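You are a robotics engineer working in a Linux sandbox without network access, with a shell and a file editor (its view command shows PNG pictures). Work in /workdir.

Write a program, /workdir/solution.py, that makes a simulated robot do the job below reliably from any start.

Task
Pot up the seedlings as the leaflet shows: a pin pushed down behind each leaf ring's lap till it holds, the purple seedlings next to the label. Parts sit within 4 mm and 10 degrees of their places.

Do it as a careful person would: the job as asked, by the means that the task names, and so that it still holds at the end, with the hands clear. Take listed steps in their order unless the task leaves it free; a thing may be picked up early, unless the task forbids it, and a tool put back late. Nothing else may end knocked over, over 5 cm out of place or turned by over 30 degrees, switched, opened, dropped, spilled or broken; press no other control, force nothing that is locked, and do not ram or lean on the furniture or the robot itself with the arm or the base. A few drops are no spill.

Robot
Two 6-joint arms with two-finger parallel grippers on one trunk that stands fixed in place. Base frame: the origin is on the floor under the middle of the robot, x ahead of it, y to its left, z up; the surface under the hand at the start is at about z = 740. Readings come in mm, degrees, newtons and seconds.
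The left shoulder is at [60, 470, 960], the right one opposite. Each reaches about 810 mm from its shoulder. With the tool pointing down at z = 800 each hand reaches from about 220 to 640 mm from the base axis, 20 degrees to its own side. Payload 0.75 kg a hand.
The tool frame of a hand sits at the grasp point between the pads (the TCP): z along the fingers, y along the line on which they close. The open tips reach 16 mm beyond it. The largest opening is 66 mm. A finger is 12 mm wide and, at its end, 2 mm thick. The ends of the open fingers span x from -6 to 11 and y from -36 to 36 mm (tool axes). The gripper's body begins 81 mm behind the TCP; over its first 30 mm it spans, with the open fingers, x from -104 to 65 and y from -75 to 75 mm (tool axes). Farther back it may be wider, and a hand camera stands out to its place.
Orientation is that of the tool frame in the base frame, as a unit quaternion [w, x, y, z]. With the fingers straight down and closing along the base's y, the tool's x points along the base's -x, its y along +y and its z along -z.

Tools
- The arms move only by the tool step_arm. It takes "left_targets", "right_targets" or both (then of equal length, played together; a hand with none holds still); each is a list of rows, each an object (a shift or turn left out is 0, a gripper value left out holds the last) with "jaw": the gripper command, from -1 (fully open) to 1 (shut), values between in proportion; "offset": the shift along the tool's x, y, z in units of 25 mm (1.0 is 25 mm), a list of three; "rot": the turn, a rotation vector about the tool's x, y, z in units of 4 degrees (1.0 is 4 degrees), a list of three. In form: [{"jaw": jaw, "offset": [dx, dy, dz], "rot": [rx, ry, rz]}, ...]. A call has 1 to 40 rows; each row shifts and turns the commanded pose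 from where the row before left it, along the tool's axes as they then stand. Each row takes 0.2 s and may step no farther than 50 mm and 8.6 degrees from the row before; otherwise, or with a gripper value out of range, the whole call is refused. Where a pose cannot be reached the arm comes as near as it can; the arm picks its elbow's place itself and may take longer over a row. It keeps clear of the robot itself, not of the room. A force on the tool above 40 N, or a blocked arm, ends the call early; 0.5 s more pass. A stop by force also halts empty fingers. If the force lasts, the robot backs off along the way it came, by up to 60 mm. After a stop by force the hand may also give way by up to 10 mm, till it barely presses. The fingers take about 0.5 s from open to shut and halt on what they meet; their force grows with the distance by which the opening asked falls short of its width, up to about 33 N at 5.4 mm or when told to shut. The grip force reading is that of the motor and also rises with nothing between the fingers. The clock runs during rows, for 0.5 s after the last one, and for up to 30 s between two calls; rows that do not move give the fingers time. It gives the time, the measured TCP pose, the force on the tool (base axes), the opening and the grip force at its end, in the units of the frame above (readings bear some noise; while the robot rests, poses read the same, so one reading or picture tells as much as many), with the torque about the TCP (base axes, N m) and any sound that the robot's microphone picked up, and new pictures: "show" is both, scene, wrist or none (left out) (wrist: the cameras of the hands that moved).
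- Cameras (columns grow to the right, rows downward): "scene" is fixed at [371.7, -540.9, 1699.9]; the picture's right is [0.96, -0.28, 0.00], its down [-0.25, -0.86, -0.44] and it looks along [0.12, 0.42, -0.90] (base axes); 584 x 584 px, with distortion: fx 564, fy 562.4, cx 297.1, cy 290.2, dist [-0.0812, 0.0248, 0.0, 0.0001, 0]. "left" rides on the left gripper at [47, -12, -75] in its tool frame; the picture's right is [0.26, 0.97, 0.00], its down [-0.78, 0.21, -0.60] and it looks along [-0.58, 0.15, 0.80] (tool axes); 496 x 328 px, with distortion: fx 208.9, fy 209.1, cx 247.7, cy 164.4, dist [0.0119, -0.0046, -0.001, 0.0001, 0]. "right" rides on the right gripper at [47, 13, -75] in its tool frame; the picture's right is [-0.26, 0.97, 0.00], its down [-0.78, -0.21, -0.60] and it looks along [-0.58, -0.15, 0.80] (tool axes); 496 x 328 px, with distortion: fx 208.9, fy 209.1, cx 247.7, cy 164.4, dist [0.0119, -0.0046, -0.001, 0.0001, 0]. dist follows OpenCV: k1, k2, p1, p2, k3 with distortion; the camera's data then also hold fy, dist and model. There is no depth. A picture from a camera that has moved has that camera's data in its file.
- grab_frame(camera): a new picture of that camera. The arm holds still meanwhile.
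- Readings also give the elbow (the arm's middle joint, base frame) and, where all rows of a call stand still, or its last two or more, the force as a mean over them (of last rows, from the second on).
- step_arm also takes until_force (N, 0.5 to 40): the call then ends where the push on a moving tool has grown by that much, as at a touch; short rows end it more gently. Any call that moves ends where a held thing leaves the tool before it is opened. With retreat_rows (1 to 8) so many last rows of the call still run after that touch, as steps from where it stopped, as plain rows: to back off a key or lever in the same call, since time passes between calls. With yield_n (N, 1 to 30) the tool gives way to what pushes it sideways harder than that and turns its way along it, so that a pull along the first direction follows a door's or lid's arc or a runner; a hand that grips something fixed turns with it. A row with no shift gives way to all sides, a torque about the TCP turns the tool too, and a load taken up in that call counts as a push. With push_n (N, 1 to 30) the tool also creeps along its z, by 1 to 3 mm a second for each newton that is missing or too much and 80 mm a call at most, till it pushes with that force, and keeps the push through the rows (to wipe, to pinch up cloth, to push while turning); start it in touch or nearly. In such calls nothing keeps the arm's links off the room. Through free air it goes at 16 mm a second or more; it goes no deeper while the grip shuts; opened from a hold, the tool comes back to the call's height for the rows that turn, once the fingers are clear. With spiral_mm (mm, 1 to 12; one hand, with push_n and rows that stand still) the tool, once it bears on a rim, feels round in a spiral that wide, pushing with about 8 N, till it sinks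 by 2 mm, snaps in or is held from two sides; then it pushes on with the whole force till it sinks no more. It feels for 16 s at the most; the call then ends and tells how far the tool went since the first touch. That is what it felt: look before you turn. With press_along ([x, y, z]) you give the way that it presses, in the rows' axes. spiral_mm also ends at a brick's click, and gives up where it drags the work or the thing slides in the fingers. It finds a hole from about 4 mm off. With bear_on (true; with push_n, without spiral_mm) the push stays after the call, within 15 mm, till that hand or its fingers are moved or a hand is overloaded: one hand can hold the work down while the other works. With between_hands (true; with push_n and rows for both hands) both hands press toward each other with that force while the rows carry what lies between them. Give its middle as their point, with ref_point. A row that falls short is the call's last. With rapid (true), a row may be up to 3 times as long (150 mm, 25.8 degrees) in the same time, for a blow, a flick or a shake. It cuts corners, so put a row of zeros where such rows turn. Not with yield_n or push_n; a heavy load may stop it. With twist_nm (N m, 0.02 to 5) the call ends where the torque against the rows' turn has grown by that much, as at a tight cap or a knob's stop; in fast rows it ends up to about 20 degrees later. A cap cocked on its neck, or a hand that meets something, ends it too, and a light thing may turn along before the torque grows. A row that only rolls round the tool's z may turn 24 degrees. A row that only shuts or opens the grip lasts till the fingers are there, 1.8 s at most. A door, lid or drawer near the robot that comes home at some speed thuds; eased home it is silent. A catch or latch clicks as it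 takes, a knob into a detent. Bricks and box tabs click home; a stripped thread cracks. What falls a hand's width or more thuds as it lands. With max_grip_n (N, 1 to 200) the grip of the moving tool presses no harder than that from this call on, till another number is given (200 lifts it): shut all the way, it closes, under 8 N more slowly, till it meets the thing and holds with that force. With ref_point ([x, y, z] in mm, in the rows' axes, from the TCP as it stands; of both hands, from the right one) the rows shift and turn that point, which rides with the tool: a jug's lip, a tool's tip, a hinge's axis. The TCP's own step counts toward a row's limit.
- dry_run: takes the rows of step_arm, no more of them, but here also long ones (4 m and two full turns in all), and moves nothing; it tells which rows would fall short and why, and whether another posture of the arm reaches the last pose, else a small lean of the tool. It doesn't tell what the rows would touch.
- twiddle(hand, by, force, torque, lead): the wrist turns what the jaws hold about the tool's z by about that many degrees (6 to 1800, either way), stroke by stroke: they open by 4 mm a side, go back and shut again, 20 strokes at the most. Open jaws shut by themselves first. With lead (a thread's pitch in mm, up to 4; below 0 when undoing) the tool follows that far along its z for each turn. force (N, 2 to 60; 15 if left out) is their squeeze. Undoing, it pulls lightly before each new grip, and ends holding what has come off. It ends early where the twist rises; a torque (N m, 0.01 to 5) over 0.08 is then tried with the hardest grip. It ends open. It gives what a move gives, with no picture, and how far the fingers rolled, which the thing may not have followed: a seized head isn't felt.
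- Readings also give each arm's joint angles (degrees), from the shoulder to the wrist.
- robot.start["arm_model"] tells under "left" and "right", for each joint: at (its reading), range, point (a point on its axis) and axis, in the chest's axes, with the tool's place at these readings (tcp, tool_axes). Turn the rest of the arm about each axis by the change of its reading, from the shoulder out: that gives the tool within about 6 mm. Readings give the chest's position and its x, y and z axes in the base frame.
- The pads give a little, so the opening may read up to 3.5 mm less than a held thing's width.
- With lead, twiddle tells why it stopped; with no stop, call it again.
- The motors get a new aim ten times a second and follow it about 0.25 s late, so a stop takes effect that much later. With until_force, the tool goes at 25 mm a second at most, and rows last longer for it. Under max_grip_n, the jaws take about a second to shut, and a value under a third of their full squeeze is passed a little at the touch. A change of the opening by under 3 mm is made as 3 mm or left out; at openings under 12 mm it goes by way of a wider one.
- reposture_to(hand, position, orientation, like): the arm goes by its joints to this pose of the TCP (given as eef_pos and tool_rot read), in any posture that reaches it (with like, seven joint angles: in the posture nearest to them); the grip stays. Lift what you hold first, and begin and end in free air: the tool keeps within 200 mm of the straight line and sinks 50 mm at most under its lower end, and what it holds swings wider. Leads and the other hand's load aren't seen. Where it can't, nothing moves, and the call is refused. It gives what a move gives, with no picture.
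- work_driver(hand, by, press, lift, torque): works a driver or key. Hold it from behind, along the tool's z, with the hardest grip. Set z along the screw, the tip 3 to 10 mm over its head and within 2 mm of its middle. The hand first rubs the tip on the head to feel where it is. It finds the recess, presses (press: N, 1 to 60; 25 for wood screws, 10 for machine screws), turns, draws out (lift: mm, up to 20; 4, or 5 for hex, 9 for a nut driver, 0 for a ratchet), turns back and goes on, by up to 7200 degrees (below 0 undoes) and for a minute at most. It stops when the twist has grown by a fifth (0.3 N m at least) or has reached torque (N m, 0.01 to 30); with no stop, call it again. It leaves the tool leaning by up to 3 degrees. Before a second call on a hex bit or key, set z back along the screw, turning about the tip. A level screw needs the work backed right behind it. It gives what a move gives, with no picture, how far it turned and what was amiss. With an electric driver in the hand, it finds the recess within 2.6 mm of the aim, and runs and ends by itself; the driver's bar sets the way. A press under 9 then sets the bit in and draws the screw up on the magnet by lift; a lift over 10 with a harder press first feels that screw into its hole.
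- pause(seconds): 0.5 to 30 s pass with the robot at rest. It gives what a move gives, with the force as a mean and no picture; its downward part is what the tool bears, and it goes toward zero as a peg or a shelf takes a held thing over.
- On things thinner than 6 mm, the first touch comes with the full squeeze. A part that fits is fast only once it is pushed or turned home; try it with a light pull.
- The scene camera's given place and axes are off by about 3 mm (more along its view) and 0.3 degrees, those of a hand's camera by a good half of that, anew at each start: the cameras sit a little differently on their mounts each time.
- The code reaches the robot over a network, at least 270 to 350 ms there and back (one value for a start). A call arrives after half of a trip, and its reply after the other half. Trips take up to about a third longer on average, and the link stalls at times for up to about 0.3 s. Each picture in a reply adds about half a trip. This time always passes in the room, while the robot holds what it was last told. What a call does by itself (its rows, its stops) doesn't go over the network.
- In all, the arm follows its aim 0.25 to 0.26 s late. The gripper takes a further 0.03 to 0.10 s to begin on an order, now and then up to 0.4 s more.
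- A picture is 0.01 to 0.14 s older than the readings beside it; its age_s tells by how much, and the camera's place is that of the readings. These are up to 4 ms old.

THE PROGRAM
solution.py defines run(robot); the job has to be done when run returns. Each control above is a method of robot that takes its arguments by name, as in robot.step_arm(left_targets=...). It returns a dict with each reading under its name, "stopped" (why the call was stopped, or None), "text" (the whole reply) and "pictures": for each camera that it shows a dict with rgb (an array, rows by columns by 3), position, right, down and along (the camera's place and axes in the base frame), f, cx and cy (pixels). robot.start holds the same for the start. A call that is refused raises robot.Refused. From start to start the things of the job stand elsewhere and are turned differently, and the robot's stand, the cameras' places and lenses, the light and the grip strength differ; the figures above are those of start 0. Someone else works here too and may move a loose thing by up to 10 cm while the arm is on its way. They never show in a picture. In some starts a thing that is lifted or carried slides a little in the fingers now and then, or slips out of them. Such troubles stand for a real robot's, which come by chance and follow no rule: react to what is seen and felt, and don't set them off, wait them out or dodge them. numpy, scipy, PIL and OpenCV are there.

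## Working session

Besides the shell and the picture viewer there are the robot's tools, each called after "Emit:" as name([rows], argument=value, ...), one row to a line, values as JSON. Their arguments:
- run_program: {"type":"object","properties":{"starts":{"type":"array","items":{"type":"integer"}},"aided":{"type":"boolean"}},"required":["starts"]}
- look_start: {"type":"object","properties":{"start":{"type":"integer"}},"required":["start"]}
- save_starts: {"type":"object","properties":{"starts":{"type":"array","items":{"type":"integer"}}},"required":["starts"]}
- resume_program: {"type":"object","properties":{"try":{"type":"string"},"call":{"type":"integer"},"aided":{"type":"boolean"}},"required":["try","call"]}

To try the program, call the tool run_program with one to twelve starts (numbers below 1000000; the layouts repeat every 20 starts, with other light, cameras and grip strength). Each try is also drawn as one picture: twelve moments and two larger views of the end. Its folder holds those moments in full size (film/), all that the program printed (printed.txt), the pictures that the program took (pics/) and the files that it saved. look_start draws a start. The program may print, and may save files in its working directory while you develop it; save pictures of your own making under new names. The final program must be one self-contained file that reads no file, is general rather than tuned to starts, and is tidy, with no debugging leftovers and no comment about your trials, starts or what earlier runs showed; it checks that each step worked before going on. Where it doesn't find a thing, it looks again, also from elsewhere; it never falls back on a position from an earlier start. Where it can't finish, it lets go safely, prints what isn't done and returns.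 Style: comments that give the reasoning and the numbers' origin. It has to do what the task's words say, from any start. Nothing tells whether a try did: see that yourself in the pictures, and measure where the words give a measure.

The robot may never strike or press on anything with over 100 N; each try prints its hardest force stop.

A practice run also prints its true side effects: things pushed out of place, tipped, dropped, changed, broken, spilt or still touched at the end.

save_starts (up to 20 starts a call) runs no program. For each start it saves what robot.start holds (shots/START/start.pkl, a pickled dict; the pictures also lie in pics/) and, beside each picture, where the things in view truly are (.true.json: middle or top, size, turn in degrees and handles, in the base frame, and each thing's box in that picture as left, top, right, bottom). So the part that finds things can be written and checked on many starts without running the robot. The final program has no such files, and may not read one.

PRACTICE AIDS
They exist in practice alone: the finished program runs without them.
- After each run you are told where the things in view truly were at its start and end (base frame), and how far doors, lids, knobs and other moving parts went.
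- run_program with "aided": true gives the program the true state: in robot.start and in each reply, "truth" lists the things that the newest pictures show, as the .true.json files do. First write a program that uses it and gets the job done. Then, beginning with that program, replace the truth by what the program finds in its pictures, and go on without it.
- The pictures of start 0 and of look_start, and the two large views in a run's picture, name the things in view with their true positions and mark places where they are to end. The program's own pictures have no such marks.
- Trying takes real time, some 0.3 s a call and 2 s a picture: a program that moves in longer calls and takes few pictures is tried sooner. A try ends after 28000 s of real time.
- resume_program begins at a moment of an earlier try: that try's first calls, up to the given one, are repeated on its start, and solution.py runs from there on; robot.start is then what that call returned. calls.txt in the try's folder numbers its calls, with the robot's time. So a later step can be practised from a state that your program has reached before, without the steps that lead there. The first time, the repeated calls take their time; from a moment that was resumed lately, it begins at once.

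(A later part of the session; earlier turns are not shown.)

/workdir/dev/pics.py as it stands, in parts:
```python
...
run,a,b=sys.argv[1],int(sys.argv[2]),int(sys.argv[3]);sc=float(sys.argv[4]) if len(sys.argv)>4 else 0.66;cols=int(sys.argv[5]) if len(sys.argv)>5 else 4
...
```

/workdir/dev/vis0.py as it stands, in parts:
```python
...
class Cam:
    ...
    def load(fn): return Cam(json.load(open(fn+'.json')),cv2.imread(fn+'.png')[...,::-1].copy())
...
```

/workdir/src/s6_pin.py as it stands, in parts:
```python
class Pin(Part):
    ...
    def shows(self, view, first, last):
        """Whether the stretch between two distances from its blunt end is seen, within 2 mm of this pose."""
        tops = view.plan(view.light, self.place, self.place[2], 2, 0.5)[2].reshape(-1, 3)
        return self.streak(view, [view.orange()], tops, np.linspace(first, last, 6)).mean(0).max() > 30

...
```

Emit:
resume_program(try="079_start94", call=158, aided=true)

```text
start 94: the program ran to its end; ended at 810 s after 187 calls; force stops 0; side effects: none; picture: runs/083_start94/film.png
truly, at the start (base frame, mm): black potting tray middle [512.0, 27.0, 757.0], turned -100.0 degrees; rolled leaf ring middle [399.0, 456.0, 765.0], turned -88.0 degrees; green plug seedling middle [378.0, -175.0, 789.0], turned 160.0 degrees; rolled leaf ring middle [382.0, 382.0, 765.0], turned -143.0 degrees; green plug seedling middle [510.0, -245.0, 789.0], turned -90.0 degrees; rolled leaf ring middle [481.0, 435.0, 765.0], turned -43.0 degrees; green plug seedling middle [395.0, -325.0, 789.0], turned -90.0 degrees; rolled leaf ring middle [462.0, 361.0, 765.0], turned -98.0 degrees; purple plug seedling middle [510.0, -177.0, 789.0], turned -150.0 degrees; rolled leaf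 ring middle [561.0, 420.0, 765.0], turned -123.0 degrees; purple plug seedling middle [394.0, -263.0, 789.0], turned 152.0 degrees; rolled leaf ring middle [543.0, 341.0, 765.0], turned -68.0 degrees; purple plug seedling middle [510.0, -325.0, 789.0], turned -90.0 degrees; yellow row label middle [601.0, -225.0, 789.0], turned -90.0 degrees; palm rib pin middle [367.0, 304.0, 768.0], turned 167.0 degrees; parts board middle [480.0, -245.0, 754.0], turned -90.0 degrees
truly, at the end (base frame, mm): black potting tray middle [432.0, 108.0, 757.0], turned -179.0 degrees; rolled leaf ring middle [432.0, 154.0, 771.0], turned -178.0 degrees; green plug seedling middle [378.0, -175.0, 789.0], turned 160.0 degrees; rolled leaf ring middle [501.0, 156.0, 771.0], turned -177.0 degrees; green plug seedling middle [510.0, -245.0, 789.0], turned -90.0 degrees; rolled leaf ring middle [432.0, 86.0, 771.0], turned -178.0 degrees; green plug seedling middle [395.0, -325.0, 789.0], turned -90.0 degrees; rolled leaf ring middle [361.0, 85.0, 771.0], turned -175.0 degrees; purple plug seedling middle [510.0, -177.0, 789.0], turned -150.0 degrees; rolled leaf ring middle [502.0, 86.0, 771.0], turned -177.0 degrees; purple plug seedling middle [394.0, -263.0, 789.0], turned 152.0 degrees; rolled leaf ring middle [362.0, 155.0, 771.0], turned -180.0 degrees; purple plug seedling middle [510.0, -325.0, 789.0], turned -90.0 degrees; yellow row label middle [601.0, -225.0, 789.0], turned -90.0 degrees; palm rib pin middle [501.0, 104.0, 786.0], turned -159.0 degrees; palm rib pin middle [500.0, 174.0, 786.0], turned -124.0 degrees
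```

```bash
cd /workdir && grep "SHOWS\|FAILED\|TROUBLE" runs/083_start94/dbg.txt | tr '\n' ';'; grep -h "left the tool" runs/0[5-7]*/dbg.txt | grep " 0.0 " | cut -c1-170 | tail
```

```text
SHOWS 25 11 7;SHOWS 3 78 8;SHOWS 25 13 13;SHOWS 3 67 14;SHOWS 25 -4 19;SHOWS 3 73 20;SHOWS 25 19 25;SHOWS 3 69 26;SHOWS 25 9 31;SHOWS 3 70 32;SHOWS 25 6 37;SHOWS 3 58 38; STOP left stopped in row 30 (left hand): the held thing left the tool; the commanded pose is now the [476.3   67.63 771.36] 0.0 19.4
 STOP left stopped in row 1 (left hand): the held thing left the tool; the commanded pose is now the  [534.4 212.7 802.1] 0.0 19.7
 STOP left stopped in row 1 (left hand): the held thing left the tool; the commanded pose is now the  [489.5  216.01 795.24] 0.0 23.2
 STOP left stopped in row 2 (left hand): the held thing left the tool; the commanded pose is now the  [498.32 203.37 800.62] 0.0 23.2
 STOP left stopped in row 4 (left hand): the held thing left the tool; the commanded pose is now the  [505.93 192.02 863.59] 0.0 22.9
 STOP left stopped in row 6 (left hand): the held thing left the tool; the commanded pose is now the  [408.75 106.42 888.19] 0.0 22.3
 STOP left stopped in row 7 (left hand): the held thing left the tool; the commanded pose is now the  [489.38 215.98 794.55] 0.0 22.2
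 STOP left stopped in row 17 (left hand): the held thing left the tool; the commanded pose is now the [415.44 240.55 861.54] 0.0 22.7
 STOP left stopped in row 12 (left hand): the held thing left the tool; the commanded pose is now the [439.12 349.71 857.31] 0.0 26.1
```

```bash
cd /workdir && sed -i 's/np.linspace(first, last, 6)).mean(0).max() > 30/np.linspace(first, last, 6)).mean(0).max() > 40/' src/s6_pin.py && sed -i '1s/.*/UNTIL=None/' dev/e20.py && dev/mk.sh && python3 -m pyflakes solution.py; rm -rf tmp/src_ctx13b; cp -r src tmp/src_ctx13b; wc -l solution.py
```

```text
built
1959 solution.py
python3.13: No module named pyflakes
```

Emit:
run_program(starts=[100,101,102,103,104,105,106,107,108,109])

```text
start 100: the program ran to its end; ended at 1451 s after 553 calls; force stops 0; side effects: none; picture: runs/084_start100/film.png
truly, at the start (base frame, mm): black potting tray middle [503.0, -23.0, 757.0], turned -97.0 degrees; rolled leaf ring middle [373.0, 390.0, 765.0], turned -78.0 degrees; green plug seedling middle [385.0, -238.0, 789.0], turned -86.0 degrees; rolled leaf ring middle [369.0, 315.0, 765.0], turned -133.0 degrees; green plug seedling middle [505.0, -309.0, 789.0], turned -86.0 degrees; rolled leaf ring middle [457.0, 384.0, 765.0], turned -33.0 degrees; green plug seedling middle [397.0, -397.0, 789.0], turned -86.0 degrees; rolled leaf ring middle [452.0, 308.0, 765.0], turned -88.0 degrees; purple plug seedling middle [499.0, -229.0, 789.0], turned -86.0 degrees; rolled leaf ring middle [539.0, 382.0, 765.0], turned -113.0 degrees; purple plug seedling middle [391.0, -317.0, 789.0], turned -86.0 degrees; rolled leaf ring middle [535.0, 302.0, 765.0], turned -58.0 degrees; purple plug seedling middle [516.0,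 -404.0, 789.0], turned 121.0 degrees; yellow row label middle [594.0, -282.0, 789.0], turned -86.0 degrees; palm rib pin middle [367.0, 235.0, 768.0], turned 177.0 degrees; parts board middle [475.0, -311.0, 754.0], turned -86.0 degrees
truly, at the end (base frame, mm): black potting tray middle [430.0, 81.0, 757.0], turned -178.0 degrees; rolled leaf ring middle [498.0, 132.0, 771.0], turned -178.0 degrees; green plug seedling middle [498.0, 130.0, 795.0], turned -178.0 degrees; rolled leaf ring middle [428.0, 128.0, 771.0], turned -179.0 degrees; green plug seedling middle [359.0, 124.0, 795.0], turned -178.0 degrees; rolled leaf ring middle [430.0, 59.0, 771.0], turned -175.0 degrees; green plug seedling middle [428.0, 126.0, 795.0], turned -177.0 degrees; rolled leaf ring middle [361.0, 56.0, 771.0], turned -176.0 degrees; purple plug seedling middle [430.0, 56.0, 795.0], turned -177.0 degrees; rolled leaf ring middle [358.0, 126.0, 771.0], turned 180.0 degrees; purple plug seedling middle [501.0, 59.0, 795.0], turned -177.0 degrees; rolled leaf ring middle [501.0, 62.0, 771.0], turned -179.0 degrees; purple plug seedling middle [361.0, 54.0, 795.0], turned -177.0 degrees; yellow row label middle [431.0, 6.0, 795.0], turned 2.0 degrees; palm rib pin middle [428.0, 77.0, 786.0], turned -142.0 degrees; palm rib pin middle [497.0, 150.0, 786.0], turned -149.0 degrees
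All six seedlings are potted up, and the label is in.

start 101: the program ran to its end; ended at 1495 s after 574 calls; force stops 0; side effects: none; picture: runs/084_start101/film.png
truly, at the start (base frame, mm): black potting tray middle [475.0, 45.0, 757.0], turned -79.0 degrees; rolled leaf ring middle [313.0, 424.0, 765.0], turned -78.0 degrees; green plug seedling middle [352.0, -185.0, 789.0], turned -90.0 degrees; rolled leaf ring middle [309.0, 348.0, 765.0], turned -133.0 degrees; green plug seedling middle [468.0, -264.0, 789.0], turned -90.0 degrees; rolled leaf ring middle [397.0, 418.0, 765.0], turned -33.0 degrees; green plug seedling middle [354.0, -345.0, 789.0], turned -90.0 degrees; rolled leaf ring middle [392.0, 342.0, 765.0], turned -88.0 degrees; purple plug seedling middle [467.0, -184.0, 789.0], turned -90.0 degrees; rolled leaf ring middle [479.0, 417.0, 765.0], turned -113.0 degrees; purple plug seedling middle [353.0, -265.0, 789.0], turned -90.0 degrees; rolled leaf ring middle [475.0, 337.0, 765.0], turned -58.0 degrees; purple plug seedling middle [469.0, -344.0, 789.0], turned -90.0 degrees; yellow row label middle [559.0, -243.0, 789.0], turned -90.0 degrees; palm rib pin middle [308.0, 269.0, 768.0], turned 177.0 degrees; palm rib pin middle [352.0, 267.0, 768.0], turned 177.0 degrees
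truly, at the end (base frame, mm): black potting tray middle [382.0, 89.0, 757.0], turned -179.0 degrees; rolled leaf ring middle [451.0, 137.0, 771.0], turned -175.0 degrees; green plug seedling middle [382.0, 134.0, 795.0], turned -178.0 degrees; rolled leaf ring middle [382.0, 136.0, 771.0], turned -178.0 degrees; rolled leaf ring middle [453.0, 68.0, 771.0], turned -177.0 degrees; green plug seedling middle [452.0, 135.0, 795.0], turned -178.0 degrees; rolled leaf ring middle [314.0, 66.0, 771.0], turned -178.0 degrees; purple plug seedling middle [383.0, 64.0, 795.0], turned -174.0 degrees; purple plug seedling middle [314.0, 62.0, 795.0], turned -178.0 degrees; rolled leaf ring middle [383.0, 67.0, 771.0], turned 179.0 degrees; purple plug seedling middle [453.0, 65.0, 795.0], turned -178.0 degrees; yellow row label middle [385.0, 15.0, 795.0], turned 2.0 degrees; palm rib pin middle [383.0, 85.0, 786.0], turned -147.0 degrees; palm rib pin middle [452.0, 86.0, 786.0], turned -116.0 degrees; palm rib pin middle [450.0, 155.0, 786.0], turned -155.0 degrees; parts board middle [431.0, 349.0, 786.0], turned -93.0 degrees
ring 4: the ring is no longer in the hand
pin 5: the ring sits 1.2 mm and 7 degrees off
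All six seedlings are potted up, and the label is in.

start 102: the program ran to its end; ended at 732 s after 227 calls; force stops 0; side effects: none; picture: runs/084_start102/film.png
truly, at the start (base frame, mm): black potting tray middle [452.0, 42.0, 757.0], turned -115.0 degrees; rolled leaf ring middle [317.0, 441.0, 765.0], turned -75.0 degrees; green plug seedling middle [349.0, -185.0, 789.0], turned -88.0 degrees; rolled leaf ring middle [318.0, 366.0, 765.0], turned -130.0 degrees; green plug seedling middle [466.0, -261.0, 789.0], turned -88.0 degrees; rolled leaf ring middle [401.0, 440.0, 765.0], turned -30.0 degrees; green plug seedling middle [339.0, -335.0, 789.0], turned 109.0 degrees; rolled leaf ring middle [400.0, 364.0, 765.0], turned -85.0 degrees; purple plug seedling middle [464.0, -181.0, 789.0], turned -88.0 degrees; rolled leaf ring middle [483.0, 443.0, 765.0], turned -110.0 degrees; purple plug seedling middle [351.0, -265.0, 789.0], turned -88.0 degrees; rolled leaf ring middle [484.0, 362.0, 765.0], turned -55.0 degrees; purple plug seedling middle [469.0, -341.0, 789.0], turned -88.0 degrees; yellow row label middle [557.0, -239.0, 789.0], turned -88.0 degrees; palm rib pin middle [320.0, 287.0, 768.0], turned 180.0 degrees; palm rib pin middle [364.0, 287.0, 768.0], turned 180.0 degrees
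truly, at the end (base frame, mm): black potting tray middle [387.0, 71.0, 757.0], turned -179.0 degrees; rolled leaf ring middle [386.0, 120.0, 771.0], turned -180.0 degrees; green plug seedling middle [349.0, -185.0, 789.0], turned -88.0 degrees; rolled leaf ring middle [317.0, 117.0, 771.0], turned -179.0 degrees; green plug seedling middle [466.0, -261.0, 789.0], turned -88.0 degrees; rolled leaf ring middle [460.0, 183.0, 761.0], turned -72.0 degrees; green plug seedling middle [339.0, -335.0, 789.0], turned 109.0 degrees; rolled leaf ring middle [318.0, 48.0, 771.0], turned -179.0 degrees; purple plug seedling middle [464.0, -181.0, 789.0], turned -88.0 degrees; rolled leaf ring middle [458.0, 50.0, 771.0], turned 179.0 degrees; purple plug seedling middle [351.0, -265.0, 789.0], turned -88.0 degrees; rolled leaf ring middle [388.0, 48.0, 771.0], turned -179.0 degrees; purple plug seedling middle [469.0, -341.0, 789.0], turned -88.0 degrees; yellow row label middle [557.0, -239.0, 789.0], turned -88.0 degrees; parts board middle [438.0, 372.0, 786.0], turned -90.0 degrees; parts board middle [436.0, -262.0, 754.0], turned -88.0 degrees
ring 3: the ring is no longer in the hand
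ring 6: no ring is seen
ring 6: no ring is seen
ring 6: no ring is seen
ring 6: no ring is seen
ring 6: no ring is seen
ring 6: no ring is seen
Giving up: no ring is seen
Not done: ring 6, pin 1, pin 2, pin 3, pin 4, pin 5, pin 6, seedling 1, seedling 2, seedling 3, seedling 4, seedling 5, seedling 6, label 1, last look 1

start 103: the program ran to its end; ended at 1467 s after 553 calls; force stops 0; side effects: none; picture: runs/084_start103/film.png
truly, at the start (base frame, mm): black potting tray middle [438.0, 24.0, 757.0], turned -89.0 degrees; rolled leaf ring middle [322.0, 385.0, 765.0], turned -80.0 degrees; green plug seedling middle [345.0, -215.0, 789.0], turned -90.0 degrees; rolled leaf ring middle [316.0, 309.0, 765.0], turned -135.0 degrees; green plug seedling middle [460.0, -295.0, 789.0], turned -90.0 degrees; rolled leaf ring middle [406.0, 376.0, 765.0], turned -35.0 degrees; green plug seedling middle [345.0, -375.0, 789.0], turned -90.0 degrees; rolled leaf ring middle [398.0, 300.0, 765.0], turned -90.0 degrees; purple plug seedling middle [460.0, -215.0, 789.0], turned -90.0 degrees; rolled leaf ring middle [487.0, 372.0, 765.0], turned -115.0 degrees; purple plug seedling middle [351.0, -280.0, 789.0], turned 151.0 degrees; rolled leaf ring middle [481.0, 291.0, 765.0], turned -60.0 degrees; purple plug seedling middle [460.0, -375.0, 789.0], turned -90.0 degrees; yellow row label middle [551.0, -275.0, 789.0], turned -90.0 degrees; parts board middle [430.0, -295.0, 754.0], turned -90.0 degrees; parts board middle [436.0, 305.0, 786.0], turned -95.0 degrees
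truly, at the end (base frame, mm): black potting tray middle [377.0, 60.0, 757.0], turned -180.0 degrees; rolled leaf ring middle [447.0, 108.0, 771.0], turned -180.0 degrees; green plug seedling middle [377.0, 105.0, 795.0], turned -179.0 degrees; rolled leaf ring middle [376.0, 108.0, 771.0], turned 178.0 degrees; green plug seedling middle [306.0, 104.0, 795.0], turned -179.0 degrees; rolled leaf ring middle [377.0, 38.0, 771.0], turned -180.0 degrees; green plug seedling middle [447.0, 105.0, 795.0], turned -179.0 degrees; rolled leaf ring middle [306.0, 37.0, 771.0], turned -180.0 degrees; purple plug seedling middle [447.0, 36.0, 795.0], turned -180.0 degrees; rolled leaf ring middle [306.0, 107.0, 771.0], turned -177.0 degrees; purple plug seedling middle [308.0, 34.0, 795.0], turned -178.0 degrees; rolled leaf ring middle [447.0, 38.0, 771.0], turned -178.0 degrees; purple plug seedling middle [377.0, 36.0, 795.0], turned -179.0 degrees; yellow row label middle [377.0, -15.0, 795.0], turned 1.0 degrees; palm rib pin middle [376.0, 56.0, 786.0], turned -136.0 degrees; palm rib pin middle [446.0, 56.0, 786.0], turned -103.0 degrees
All six seedlings are potted up, and the label is in.

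start 104: the program ran to its end; ended at 1521 s after 573 calls; force stops 0; side effects: none; picture: runs/084_start104/film.png
truly, at the start (base frame, mm): black potting tray middle [436.0, 53.0, 757.0], turned -99.0 degrees; rolled leaf ring middle [341.0, 435.0, 765.0], turned -81.0 degrees; green plug seedling middle [316.0, -167.0, 789.0], turned -86.0 degrees; rolled leaf ring middle [334.0, 360.0, 765.0], turned -136.0 degrees; green plug seedling middle [436.0, -239.0, 789.0], turned -86.0 degrees; rolled leaf ring middle [425.0, 426.0, 765.0], turned -36.0 degrees; green plug seedling middle [327.0, -326.0, 789.0], turned -86.0 degrees; rolled leaf ring middle [416.0, 350.0, 765.0], turned -91.0 degrees; purple plug seedling middle [431.0, -159.0, 789.0], turned -86.0 degrees; rolled leaf ring middle [507.0, 421.0, 765.0], turned -116.0 degrees; purple plug seedling middle [321.0, -247.0, 789.0], turned -86.0 degrees; rolled leaf ring middle [499.0, 341.0, 765.0], turned -61.0 degrees; purple plug seedling middle [441.0, -336.0, 789.0], turned 143.0 degrees; yellow row label middle [525.0, -213.0, 789.0], turned -86.0 degrees; parts board middle [406.0, -241.0, 754.0], turned -86.0 degrees; seed cloth middle [626.0, -451.0, 764.0], its own corners [[527.0, -431.0, 754.0], [601.0, -459.0, 741.0], [719.0, -468.0, 741.0], [619.0, -410.0, 778.0]], 14% lying open
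truly, at the end (base frame, mm): black potting tray middle [388.0, 70.0, 757.0], turned -179.0 degrees; rolled leaf ring middle [316.0, 115.0, 771.0], turned 179.0 degrees; green plug seedling middle [457.0, 117.0, 795.0], turned -179.0 degrees; rolled leaf ring middle [456.0, 119.0, 771.0], turned -178.0 degrees; green plug seedling middle [318.0, 113.0, 795.0], turned -178.0 degrees; rolled leaf ring middle [388.0, 48.0, 771.0], turned -180.0 degrees; green plug seedling middle [388.0, 114.0, 795.0], turned -178.0 degrees; purple plug seedling middle [389.0, 45.0, 795.0], turned -179.0 degrees; rolled leaf ring middle [387.0, 116.0, 771.0], turned -177.0 degrees; purple plug seedling middle [457.0, 46.0, 795.0], turned -179.0 degrees; rolled leaf ring middle [458.0, 48.0, 771.0], turned -180.0 degrees; purple plug seedling middle [318.0, 44.0, 795.0], turned 180.0 degrees; yellow row label middle [389.0, -4.0, 795.0], turned 1.0 degrees; palm rib pin middle [387.0, 66.0, 787.0], turned -104.0 degrees; palm rib pin middle [456.0, 137.0, 786.0], turned -155.0 degrees; parts board middle [455.0, 356.0, 786.0], turned -95.0 degrees
All six seedlings are potted up, and the label is in.

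start 105: the program ran to its end; ended at 1440 s after 539 calls; force stops 0; side effects: none; picture: runs/084_start105/film.png
truly, at the start (base frame, mm): black potting tray middle [521.0, 111.0, 757.0], turned -88.0 degrees; rolled leaf ring middle [385.0, 466.0, 765.0], turned -75.0 degrees; green plug seedling middle [413.0, -126.0, 789.0], turned -97.0 degrees; rolled leaf ring middle [385.0, 391.0, 765.0], turned -130.0 degrees; green plug seedling middle [518.0, -218.0, 789.0], turned -97.0 degrees; rolled leaf ring middle [469.0, 464.0, 765.0], turned -30.0 degrees; green plug seedling middle [395.0, -304.0, 789.0], turned 26.0 degrees; rolled leaf ring middle [468.0, 388.0, 765.0], turned -85.0 degrees; purple plug seedling middle [527.0, -139.0, 789.0], turned -97.0 degrees; rolled leaf ring middle [551.0, 467.0, 765.0], turned -110.0 degrees; purple plug seedling middle [404.0, -205.0, 789.0], turned -97.0 degrees; rolled leaf ring middle [551.0, 386.0, 765.0], turned -55.0 degrees; purple plug seedling middle [509.0, -298.0, 789.0], turned -97.0 degrees; yellow row label middle [611.0, -209.0, 789.0], turned -97.0 degrees; palm rib pin middle [387.0, 311.0, 768.0], turned 180.0 degrees; parts board middle [488.0, -215.0, 754.0], turned -97.0 degrees
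truly, at the end (base frame, mm): black potting tray middle [439.0, 116.0, 757.0], turned -179.0 degrees; rolled leaf ring middle [508.0, 164.0, 771.0], turned -176.0 degrees; green plug seedling middle [438.0, 160.0, 795.0], turned -178.0 degrees; rolled leaf ring middle [438.0, 164.0, 771.0], turned -173.0 degrees; green plug seedling middle [368.0, 159.0, 795.0], turned -178.0 degrees; rolled leaf ring middle [439.0, 93.0, 771.0], turned 177.0 degrees; green plug seedling middle [509.0, 163.0, 795.0], turned -178.0 degrees; rolled leaf ring middle [370.0, 93.0, 771.0], turned -180.0 degrees; purple plug seedling middle [439.0, 92.0, 795.0], turned -178.0 degrees; rolled leaf ring middle [367.0, 162.0, 771.0], turned -178.0 degrees; purple plug seedling middle [369.0, 91.0, 795.0], turned -177.0 degrees; rolled leaf ring middle [509.0, 95.0, 771.0], turned 179.0 degrees; purple plug seedling middle [508.0, 92.0, 795.0], turned -178.0 degrees; yellow row label middle [441.0, 40.0, 795.0], turned 0.0 degrees; palm rib pin middle [440.0, 112.0, 786.0], turned -156.0 degrees; palm rib pin middle [506.0, 183.0, 786.0], turned -153.0 degrees
All six seedlings are potted up, and the label is in.

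start 106: the program ran to its end; ended at 1402 s after 544 calls; force stops 0; side effects: none; picture: runs/084_start106/film.png
truly, at the start (base frame, mm): black potting tray middle [520.0, 96.0, 757.0], turned -80.0 degrees; rolled leaf ring middle [431.0, 454.0, 765.0], turned -76.0 degrees; green plug seedling middle [449.0, -136.0, 789.0], turned -88.0 degrees; rolled leaf ring middle [431.0, 379.0, 765.0], turned -131.0 degrees; green plug seedling middle [567.0, -212.0, 789.0], turned -88.0 degrees; rolled leaf ring middle [516.0, 452.0, 765.0], turned -31.0 degrees; green plug seedling middle [435.0, -279.0, 789.0], turned -177.0 degrees; rolled leaf ring middle [514.0, 376.0, 765.0], turned -86.0 degrees; purple plug seedling middle [564.0, -132.0, 789.0], turned -88.0 degrees; rolled leaf ring middle [598.0, 454.0, 765.0], turned -111.0 degrees; purple plug seedling middle [452.0, -216.0, 789.0], turned -88.0 degrees; rolled leaf ring middle [597.0, 374.0, 765.0], turned -56.0 degrees; purple plug seedling middle [570.0, -292.0, 789.0], turned -88.0 degrees; yellow row label middle [657.0, -188.0, 789.0], turned -88.0 degrees; parts board middle [537.0, -213.0, 754.0], turned -88.0 degrees
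truly, at the end (base frame, mm): black potting tray middle [480.0, 123.0, 757.0], turned -177.0 degrees; rolled leaf ring middle [551.0, 103.0, 771.0], turned -176.0 degrees; green plug seedling middle [480.0, 169.0, 795.0], turned -177.0 degrees; rolled leaf ring middle [548.0, 175.0, 771.0], turned -171.0 degrees; green plug seedling middle [409.0, 165.0, 795.0], turned -177.0 degrees; rolled leaf ring middle [482.0, 101.0, 771.0], turned -174.0 degrees; green plug seedling middle [549.0, 172.0, 795.0], turned -177.0 degrees; rolled leaf ring middle [411.0, 97.0, 771.0], turned -176.0 degrees; purple plug seedling middle [552.0, 101.0, 795.0], turned -175.0 degrees; rolled leaf ring middle [478.0, 171.0, 771.0], turned -176.0 degrees; purple plug seedling middle [412.0, 96.0, 795.0], turned -177.0 degrees; rolled leaf ring middle [408.0, 166.0, 771.0], turned -172.0 degrees; purple plug seedling middle [482.0, 99.0, 795.0], turned -176.0 degrees; yellow row label middle [484.0, 48.0, 795.0], turned 4.0 degrees; palm rib pin middle [480.0, 119.0, 786.0], turned -151.0 degrees; palm rib pin middle [545.0, 192.0, 786.0], turned -160.0 degrees
All six seedlings are potted up, and the label is in.

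start 107: the program ran to its end; ended at 1552 s after 596 calls; force stops 0; side effects: none; picture: runs/084_start107/film.png
truly, at the start (base frame, mm): black potting tray middle [519.0, 131.0, 757.0], turned -92.0 degrees; rolled leaf ring middle [365.0, 513.0, 765.0], turned -73.0 degrees; green plug seedling middle [395.0, -65.0, 789.0], turned -90.0 degrees; rolled leaf ring middle [368.0, 438.0, 765.0], turned -128.0 degrees; green plug seedling middle [510.0, -145.0, 789.0], turned -90.0 degrees; rolled leaf ring middle [449.0, 515.0, 765.0], turned -28.0 degrees; green plug seedling middle [395.0, -225.0, 789.0], turned -90.0 degrees; rolled leaf ring middle [450.0, 439.0, 765.0], turned -83.0 degrees; purple plug seedling middle [524.0, -83.0, 789.0], turned -62.0 degrees; purple plug seedling middle [395.0, -145.0, 789.0], turned -90.0 degrees; purple plug seedling middle [510.0, -225.0, 789.0], turned -90.0 degrees; yellow row label middle [601.0, -125.0, 789.0], turned -90.0 degrees; palm rib pin middle [373.0, 359.0, 768.0], turned -178.0 degrees; palm rib pin middle [417.0, 360.0, 768.0], turned -178.0 degrees; parts board middle [480.0, -145.0, 754.0], turned -90.0 degrees; parts board middle [487.0, 448.0, 786.0], turned -88.0 degrees
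truly, at the end (base frame, mm): black potting tray middle [431.0, 147.0, 757.0], turned -178.0 degrees; rolled leaf ring middle [499.0, 198.0, 771.0], turned -177.0 degrees; green plug seedling middle [429.0, 193.0, 795.0], turned -178.0 degrees; rolled leaf ring middle [430.0, 195.0, 771.0], turned -177.0 degrees; green plug seedling middle [360.0, 190.0, 795.0], turned -177.0 degrees; rolled leaf ring middle [432.0, 126.0, 771.0], turned -176.0 degrees; green plug seedling middle [498.0, 196.0, 795.0], turned -178.0 degrees; rolled leaf ring middle [361.0, 122.0, 771.0], turned -177.0 degrees; purple plug seedling middle [503.0, 124.0, 795.0], turned -177.0 degrees; rolled leaf ring middle [503.0, 127.0, 771.0], turned -180.0 degrees; purple plug seedling middle [361.0, 120.0, 795.0], turned -177.0 degrees; rolled leaf ring middle [360.0, 193.0, 771.0], turned -178.0 degrees; purple plug seedling middle [432.0, 123.0, 795.0], turned -177.0 degrees; yellow row label middle [432.0, 72.0, 795.0], turned 2.0 degrees; palm rib pin middle [431.0, 144.0, 786.0], turned -154.0 degrees; palm rib pin middle [498.0, 216.0, 786.0], turned -160.0 degrees
ring 3: the fingers have missed the ring
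ring 3: the ring is no longer where it was
All six seedlings are potted up, and the label is in.

start 108: the program ran to its end; ended at 1642 s after 587 calls; force stops 0; side effects: none; picture: runs/084_start108/film.png
truly, at the start (base frame, mm): black potting tray middle [530.0, -12.0, 757.0], turned -101.0 degrees; rolled leaf ring middle [361.0, 370.0, 765.0], turned -77.0 degrees; green plug seedling middle [399.0, -222.0, 789.0], turned -95.0 degrees; rolled leaf ring middle [359.0, 294.0, 765.0], turned -132.0 degrees; green plug seedling middle [506.0, -313.0, 789.0], turned -95.0 degrees; rolled leaf ring middle [445.0, 366.0, 765.0], turned -32.0 degrees; green plug seedling middle [384.0, -382.0, 789.0], turned -95.0 degrees; rolled leaf ring middle [442.0, 290.0, 765.0], turned -87.0 degrees; purple plug seedling middle [522.0, -254.0, 789.0], turned -95.0 degrees; rolled leaf ring middle [527.0, 366.0, 765.0], turned -112.0 degrees; purple plug seedling middle [392.0, -302.0, 789.0], turned -95.0 degrees; rolled leaf ring middle [525.0, 286.0, 765.0], turned -57.0 degrees; purple plug seedling middle [499.0, -393.0, 789.0], turned -95.0 degrees; yellow row label middle [599.0, -301.0, 789.0], turned -95.0 degrees; palm rib pin middle [359.0, 215.0, 768.0], turned 178.0 degrees; parts board middle [476.0, -310.0, 754.0], turned -95.0 degrees
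truly, at the end (base frame, mm): black potting tray middle [431.0, 66.0, 757.0], turned -179.0 degrees; rolled leaf ring middle [501.0, 116.0, 771.0], turned -176.0 degrees; green plug seedling middle [432.0, 111.0, 795.0], turned -178.0 degrees; rolled leaf ring middle [430.0, 114.0, 771.0], turned -178.0 degrees; green plug seedling middle [502.0, 113.0, 795.0], turned -177.0 degrees; rolled leaf ring middle [501.0, 46.0, 771.0], turned -180.0 degrees; green plug seedling middle [361.0, 113.0, 795.0], turned -180.0 degrees; rolled leaf ring middle [362.0, 43.0, 771.0], turned -176.0 degrees; purple plug seedling middle [363.0, 41.0, 795.0], turned -177.0 degrees; rolled leaf ring middle [361.0, 114.0, 771.0], turned -179.0 degrees; purple plug seedling middle [501.0, 43.0, 795.0], turned -179.0 degrees; rolled leaf ring middle [432.0, 44.0, 771.0], turned 178.0 degrees; purple plug seedling middle [432.0, 42.0, 795.0], turned -179.0 degrees; yellow row label middle [433.0, -9.0, 795.0], turned 1.0 degrees; palm rib pin middle [432.0, 62.0, 786.0], turned -141.0 degrees; palm rib pin middle [501.0, 64.0, 786.0], turned -150.0 degrees
seedling 2: the seedling is out of the left arm's reach
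seedling 2: the seedling is out of the left arm's reach
seedling 4: the seedling is out of the left arm's reach
All six seedlings are potted up, and the label is in.

start 109: the program ran to its end; ended at 1549 s after 583 calls; force stops 0; side effects: none; picture: runs/084_start109/film.png
truly, at the start (base frame, mm): black potting tray middle [477.0, 103.0, 757.0], turned -100.0 degrees; rolled leaf ring middle [320.0, 481.0, 765.0], turned -74.0 degrees; green plug seedling middle [345.0, -115.0, 789.0], turned -90.0 degrees; rolled leaf ring middle [322.0, 405.0, 765.0], turned -129.0 degrees; green plug seedling middle [460.0, -195.0, 789.0], turned -90.0 degrees; rolled leaf ring middle [404.0, 481.0, 765.0], turned -29.0 degrees; green plug seedling middle [345.0, -275.0, 789.0], turned -90.0 degrees; rolled leaf ring middle [405.0, 405.0, 765.0], turned -84.0 degrees; purple plug seedling middle [460.0, -115.0, 789.0], turned -90.0 degrees; rolled leaf ring middle [486.0, 486.0, 765.0], turned -109.0 degrees; purple plug seedling middle [345.0, -195.0, 789.0], turned -90.0 degrees; rolled leaf ring middle [488.0, 406.0, 765.0], turned -54.0 degrees; purple plug seedling middle [460.0, -275.0, 789.0], turned -90.0 degrees; yellow row label middle [551.0, -175.0, 789.0], turned -90.0 degrees; palm rib pin middle [327.0, 326.0, 768.0], turned -179.0 degrees; palm rib pin middle [371.0, 327.0, 768.0], turned -179.0 degrees
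truly, at the end (base frame, mm): black potting tray middle [388.0, 87.0, 757.0], turned -178.0 degrees; rolled leaf ring middle [457.0, 136.0, 771.0], turned -177.0 degrees; green plug seedling middle [388.0, 132.0, 795.0], turned -179.0 degrees; rolled leaf ring middle [387.0, 134.0, 771.0], turned -177.0 degrees; green plug seedling middle [317.0, 131.0, 795.0], turned -178.0 degrees; rolled leaf ring middle [389.0, 64.0, 771.0], turned -178.0 degrees; green plug seedling middle [458.0, 134.0, 795.0], turned -178.0 degrees; rolled leaf ring middle [319.0, 63.0, 771.0], turned -174.0 degrees; purple plug seedling middle [389.0, 62.0, 795.0], turned -178.0 degrees; rolled leaf ring middle [316.0, 134.0, 771.0], turned -177.0 degrees; purple plug seedling middle [458.0, 64.0, 795.0], turned -180.0 degrees; rolled leaf ring middle [458.0, 67.0, 771.0], turned -178.0 degrees; purple plug seedling middle [320.0, 61.0, 795.0], turned -178.0 degrees; yellow row label middle [390.0, 12.0, 795.0], turned 1.0 degrees; palm rib pin middle [388.0, 82.0, 787.0], turned -131.0 degrees; palm rib pin middle [458.0, 85.0, 786.0], turned -123.0 degrees
ring 1: the ring is no longer in the hand
ring 4: the ring is no longer in the hand
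pin 3: the ring sits 1.0 mm and 15 degrees off
All six seedlings are potted up, and the label is in.
```

```bash
cd /workdir && ls runs/084_start102/pics | grep png | wc -l; cat dev/pics.py; python3 - <<'E'
import glob,json,cv2,numpy as np
ims=[];last=[]
for f in sorted(glob.glob('runs/084_start102/pics/*left.json'))[20:]:
    j=json.load(open(f));j=j.get('camera',j)
    d=np.array([460,183,761.])-j['position'];l=np.array([j['right'],j['down'],j['along']])@d
    u=(l[:2]/l[2]*j['f']+[j['cx'],j['cy']]).astype(int)
    if l[2]>0 and 50<u[0]<446 and 50<u[1]<278 and all(np.linalg.norm(d-x)>15 for x in last):
        last.append(d);im=cv2.resize(cv2.imread(f[:-4]+'png')[u[1]-50:u[1]+50,u[0]-50:u[0]+50],None,fx=3,fy=3,interpolation=cv2.INTER_CUBIC);cv2.putText(im,f[-13:-10],(3,14),0,.5,(0,255,255));ims.append(im)
print(len(ims));ims=ims[:10]
while len(ims)%5: ims.append(ims[0]*0)
cv2.imwrite('tmp/a.png',np.vstack([np.hstack(ims[i:i+5]) for i in range(0,len(ims),5)]))
E
```

```text
140
import sys,glob,cv2,json,numpy as np
run,a,b=sys.argv[1],int(sys.argv[2]),int(sys.argv[3]);sc=float(sys.argv[4]) if len(sys.argv)>4 else 0.66;cols=int(sys.argv[5]) if len(sys.argv)>5 else 4
ims=[]
for f in sorted(glob.glob(f'/workdir/runs/{run}/pics/*.png')):
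    n=int(f.split('/')[-1][:3])
    if a<=n<=b:
        im=cv2.resize(cv2.imread(f),None,fx=sc,fy=sc,interpolation=cv2.INTER_AREA if sc<1 else cv2.INTER_CUBIC);j=json.load(open(f[:-3]+'json'))
        cv2.putText(im,f"{n} {np.round(j['position']).astype(int)}",(3,14),0,.45,(0,255,255));ims.append(im)
while len(ims)%cols: ims.append(np.zeros_like(ims[0]))
cv2.imwrite('/workdir/tmp/a.png',np.vstack([np.hstack(ims[i:i+cols]) for i in range(0,len(ims),cols)]));print(len(ims))
12
```

View /workdir/tmp/a.png

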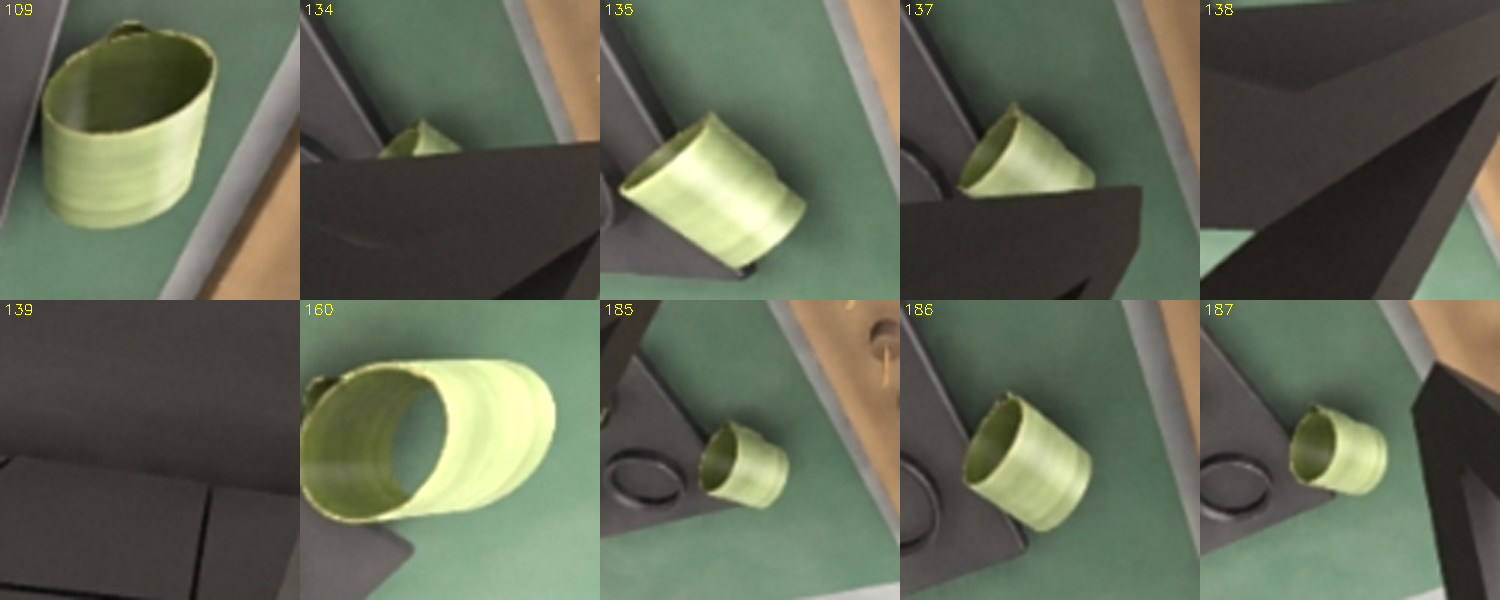

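```bash
cd /workdir && sed -n 61,205p src/s3_view.py
```

```text
    def read(self, image, points):
        return sample(image, self.project(points))

    def ray(self, pixels):
        pixels = np.asarray(pixels, float)
        matrix = np.array([[self.focal[0], 0, self.centre[0]], [0, self.focal[1], self.centre[1]], [0, 0, 1]])
        flat = cv2.undistortPoints(pixels.reshape(-1, 1, 2), matrix, self.distortion)[:, 0]
        return unit(np.c_[flat, np.ones(len(flat))] @ self.axes.T).reshape(pixels.shape[:-1] + (3,))

    def on_level(self, pixels, z):
        ray = self.ray(pixels)
        return self.eye + ray * (z - self.eye[2]) / np.minimum(ray[..., 2:], -1e-3)

    def silhouette(self, points, margin=0):
        """Mask of the convex body that the points span."""
        mask = np.zeros(self.light.shape, np.uint8)
        hull = cv2.convexHull(np.round(self.project(points)).astype(np.int32))
        cv2.fillConvexPoly(mask, hull, 1)
        if margin:
            cv2.polylines(mask, [hull], True, 1, 2 * margin)
        return mask > 0

    def hide(self, points, margin=2):
        """Leave a body that is in the way out of all that is measured from now on."""
        self.free[self.silhouette(points, margin)] = 0

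    def grey(self, image):
        """What a colour measure reads on grey in this light: the fingers are grey."""
        return float(np.median(image[self.fingers]))

    def orange(self):
        """An image in which a pin stands out from rings and tray by 50 or more, and a leaf's pale edge by 15."""
        return self.warmth - 2 * self.greenness

    def leaf(self):
        """1 where the picture has the warm green of leaves: wood has no more green than the mean of its red and
        blue, and the mat's green is bluish."""
        red, green, blue = np.moveaxis(self.balanced(), 2, 0)
        return ((green > 1.2 * (red + blue) / 2) & (red > blue)).astype(np.float32)

    def wood(self):
        return ((self.warmth > self.grey(self.warmth) + 10) & (self.greenness < self.grey(self.greenness) - 3)).astype(np.float32)

    def tint(self, colour):
        """High where the picture has the colour of green leaves, purple leaves or the yellow label."""
        red, green, blue = np.moveaxis(self.balanced(), 2, 0)
        return {"green": np.minimum(green - red, red - blue), "purple": np.minimum(red, blue) - green,
                "yellow": np.minimum(red, green) - blue}[colour] / self.around

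    def balanced(self):
        """The picture without the camera's colour cast."""
        cast = np.array([np.median(self.rgb[..., c][self.fingers] / self.rgb[self.fingers].mean(1).clip(1))
                         for c in range(3)])
        return self.rgb / cast

    def sees(self, points):
        return self.read(self.free, points) > 0.99

    def plan(self, image, centre, z, half, cell):
        """An image as seen from straight above on the level z; rows run along x."""
        steps = np.arange(-half, half + cell / 2, cell)
        x, y = np.meshgrid(centre[0] + steps, centre[1] + steps, indexing="ij")
        grid = np.stack([x, y, np.full_like(x, z)], -1)
        pixels = self.project(grid).astype(np.float32)
        seen = cv2.remap(self.free, pixels, None, cv2.INTER_NEAREST, borderValue=0) > 0
        return cv2.remap(image, pixels, None, cv2.INTER_LINEAR), seen, grid


class Curve:
    """Points along an edge or line of a model, and what it looks like in a picture.

    kind "line": brighter than both sides; "rise" / "fall": the image rises / falls
    toward the right of the way that the points run in the picture. `least` is the contrast
    that counts, and `free` marks where nothing hides it, if not the view's own mask.
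    """

    def __init__(self, points, image, kind, least, free=None):
        self.points, self.image, self.kind, self.least, self.free = points, image, kind, least, free

    def seen(self, view):
        return view.read(view.free if self.free is None else self.free, self.points) > 0.99

    def response(self, pixels, normals):
        def across(offset):
            return sample(self.image, pixels + offset * normals)
        if self.kind == "line":
            return across(0) - (across(-1.6) + across(1.6)) / 2
        step = across(0.9) - across(-0.9)
        return step if self.kind == "rise" else -step

    def normals(self, view):
        pixels = view.project(self.points)
        return pixels, unit(np.gradient(pixels, axis=0))[:, ::-1] * [-1, 1]

    def search(self, view, reach):
        """For each point: the best match across the curve, the normal, seen?, matched?"""
        pixels, normals = self.normals(view)
        offsets = np.arange(-reach, reach + 0.01, 0.25)
        profile = self.response(pixels[:, None] + normals[:, None] * offsets[:, None], normals[:, None])
        best = profile.argmax(1)
        inner = np.clip(best, 1, len(offsets) - 2)
        a, b, c = (profile[np.arange(len(best)), inner + d] for d in (-1, 0, 1))
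        found = pixels + normals * (offsets[inner] + 0.125 * np.clip((a - c) / (a - 2 * b + c - 1e-6), -2, 2))[:, None]
        seen = self.seen(view)
        matched = seen & (b > self.least) & (best == inner)
        return found, normals, seen, matched


class Fit:
    """Parameters of a model that make its curves lie on the picture's edges.

    `model(values)` gives the curves. Each round looks for them a little less far around
    the present guess and solves by robust least squares; `spread` says how far each
    value may be expected to lie from its first guess. `share` is the part of the
    visible points that ended on an edge, `scatter` each value's standard error.
    """

    def __init__(self, view, model, guess, spread, reaches, start=None):
        guess, spread = np.array(guess, float), np.array(spread, float)
        values = guess if start is None else start
        self.tool = view.tool

        def project(v):
            points = np.concatenate([curve.points for curve in model(v)])
            return view.project(points)

        for reach in reaches:
            curves = model(values)
            found, normals, seen, matched = (np.concatenate(part) for part in zip(
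                *(curve.search(view, reach) for curve in curves)))
            here = project(values)
            slopes = np.array([((project(values + d) - here) * normals).sum(1) / 0.02
                               for d in np.eye(len(values)) * 0.02]).T
            miss, change = ((found - here) * normals).sum(1), np.zeros(len(values))
            # Neighbouring points err alike, so each counts as if good to 0.7 px only.
            scale = max(0.35, reach / 4)
            for _ in range(6):
                weights = matched / (1 + ((miss - slopes @ change) / scale) ** 2) / (2 * scale) ** 2
                normal = slopes.T @ (slopes * weights[:, None]) + np.diag(spread ** -2.0)
                change = np.linalg.solve(normal, slopes.T @ (weights * miss) + (guess - values) / spread ** 2)
            values = values + change
        self.values, self.curves = values, model(values)
        self.scatter = np.sqrt(np.diag(np.linalg.inv(normal)))
        self.miss = miss - slopes @ change
```

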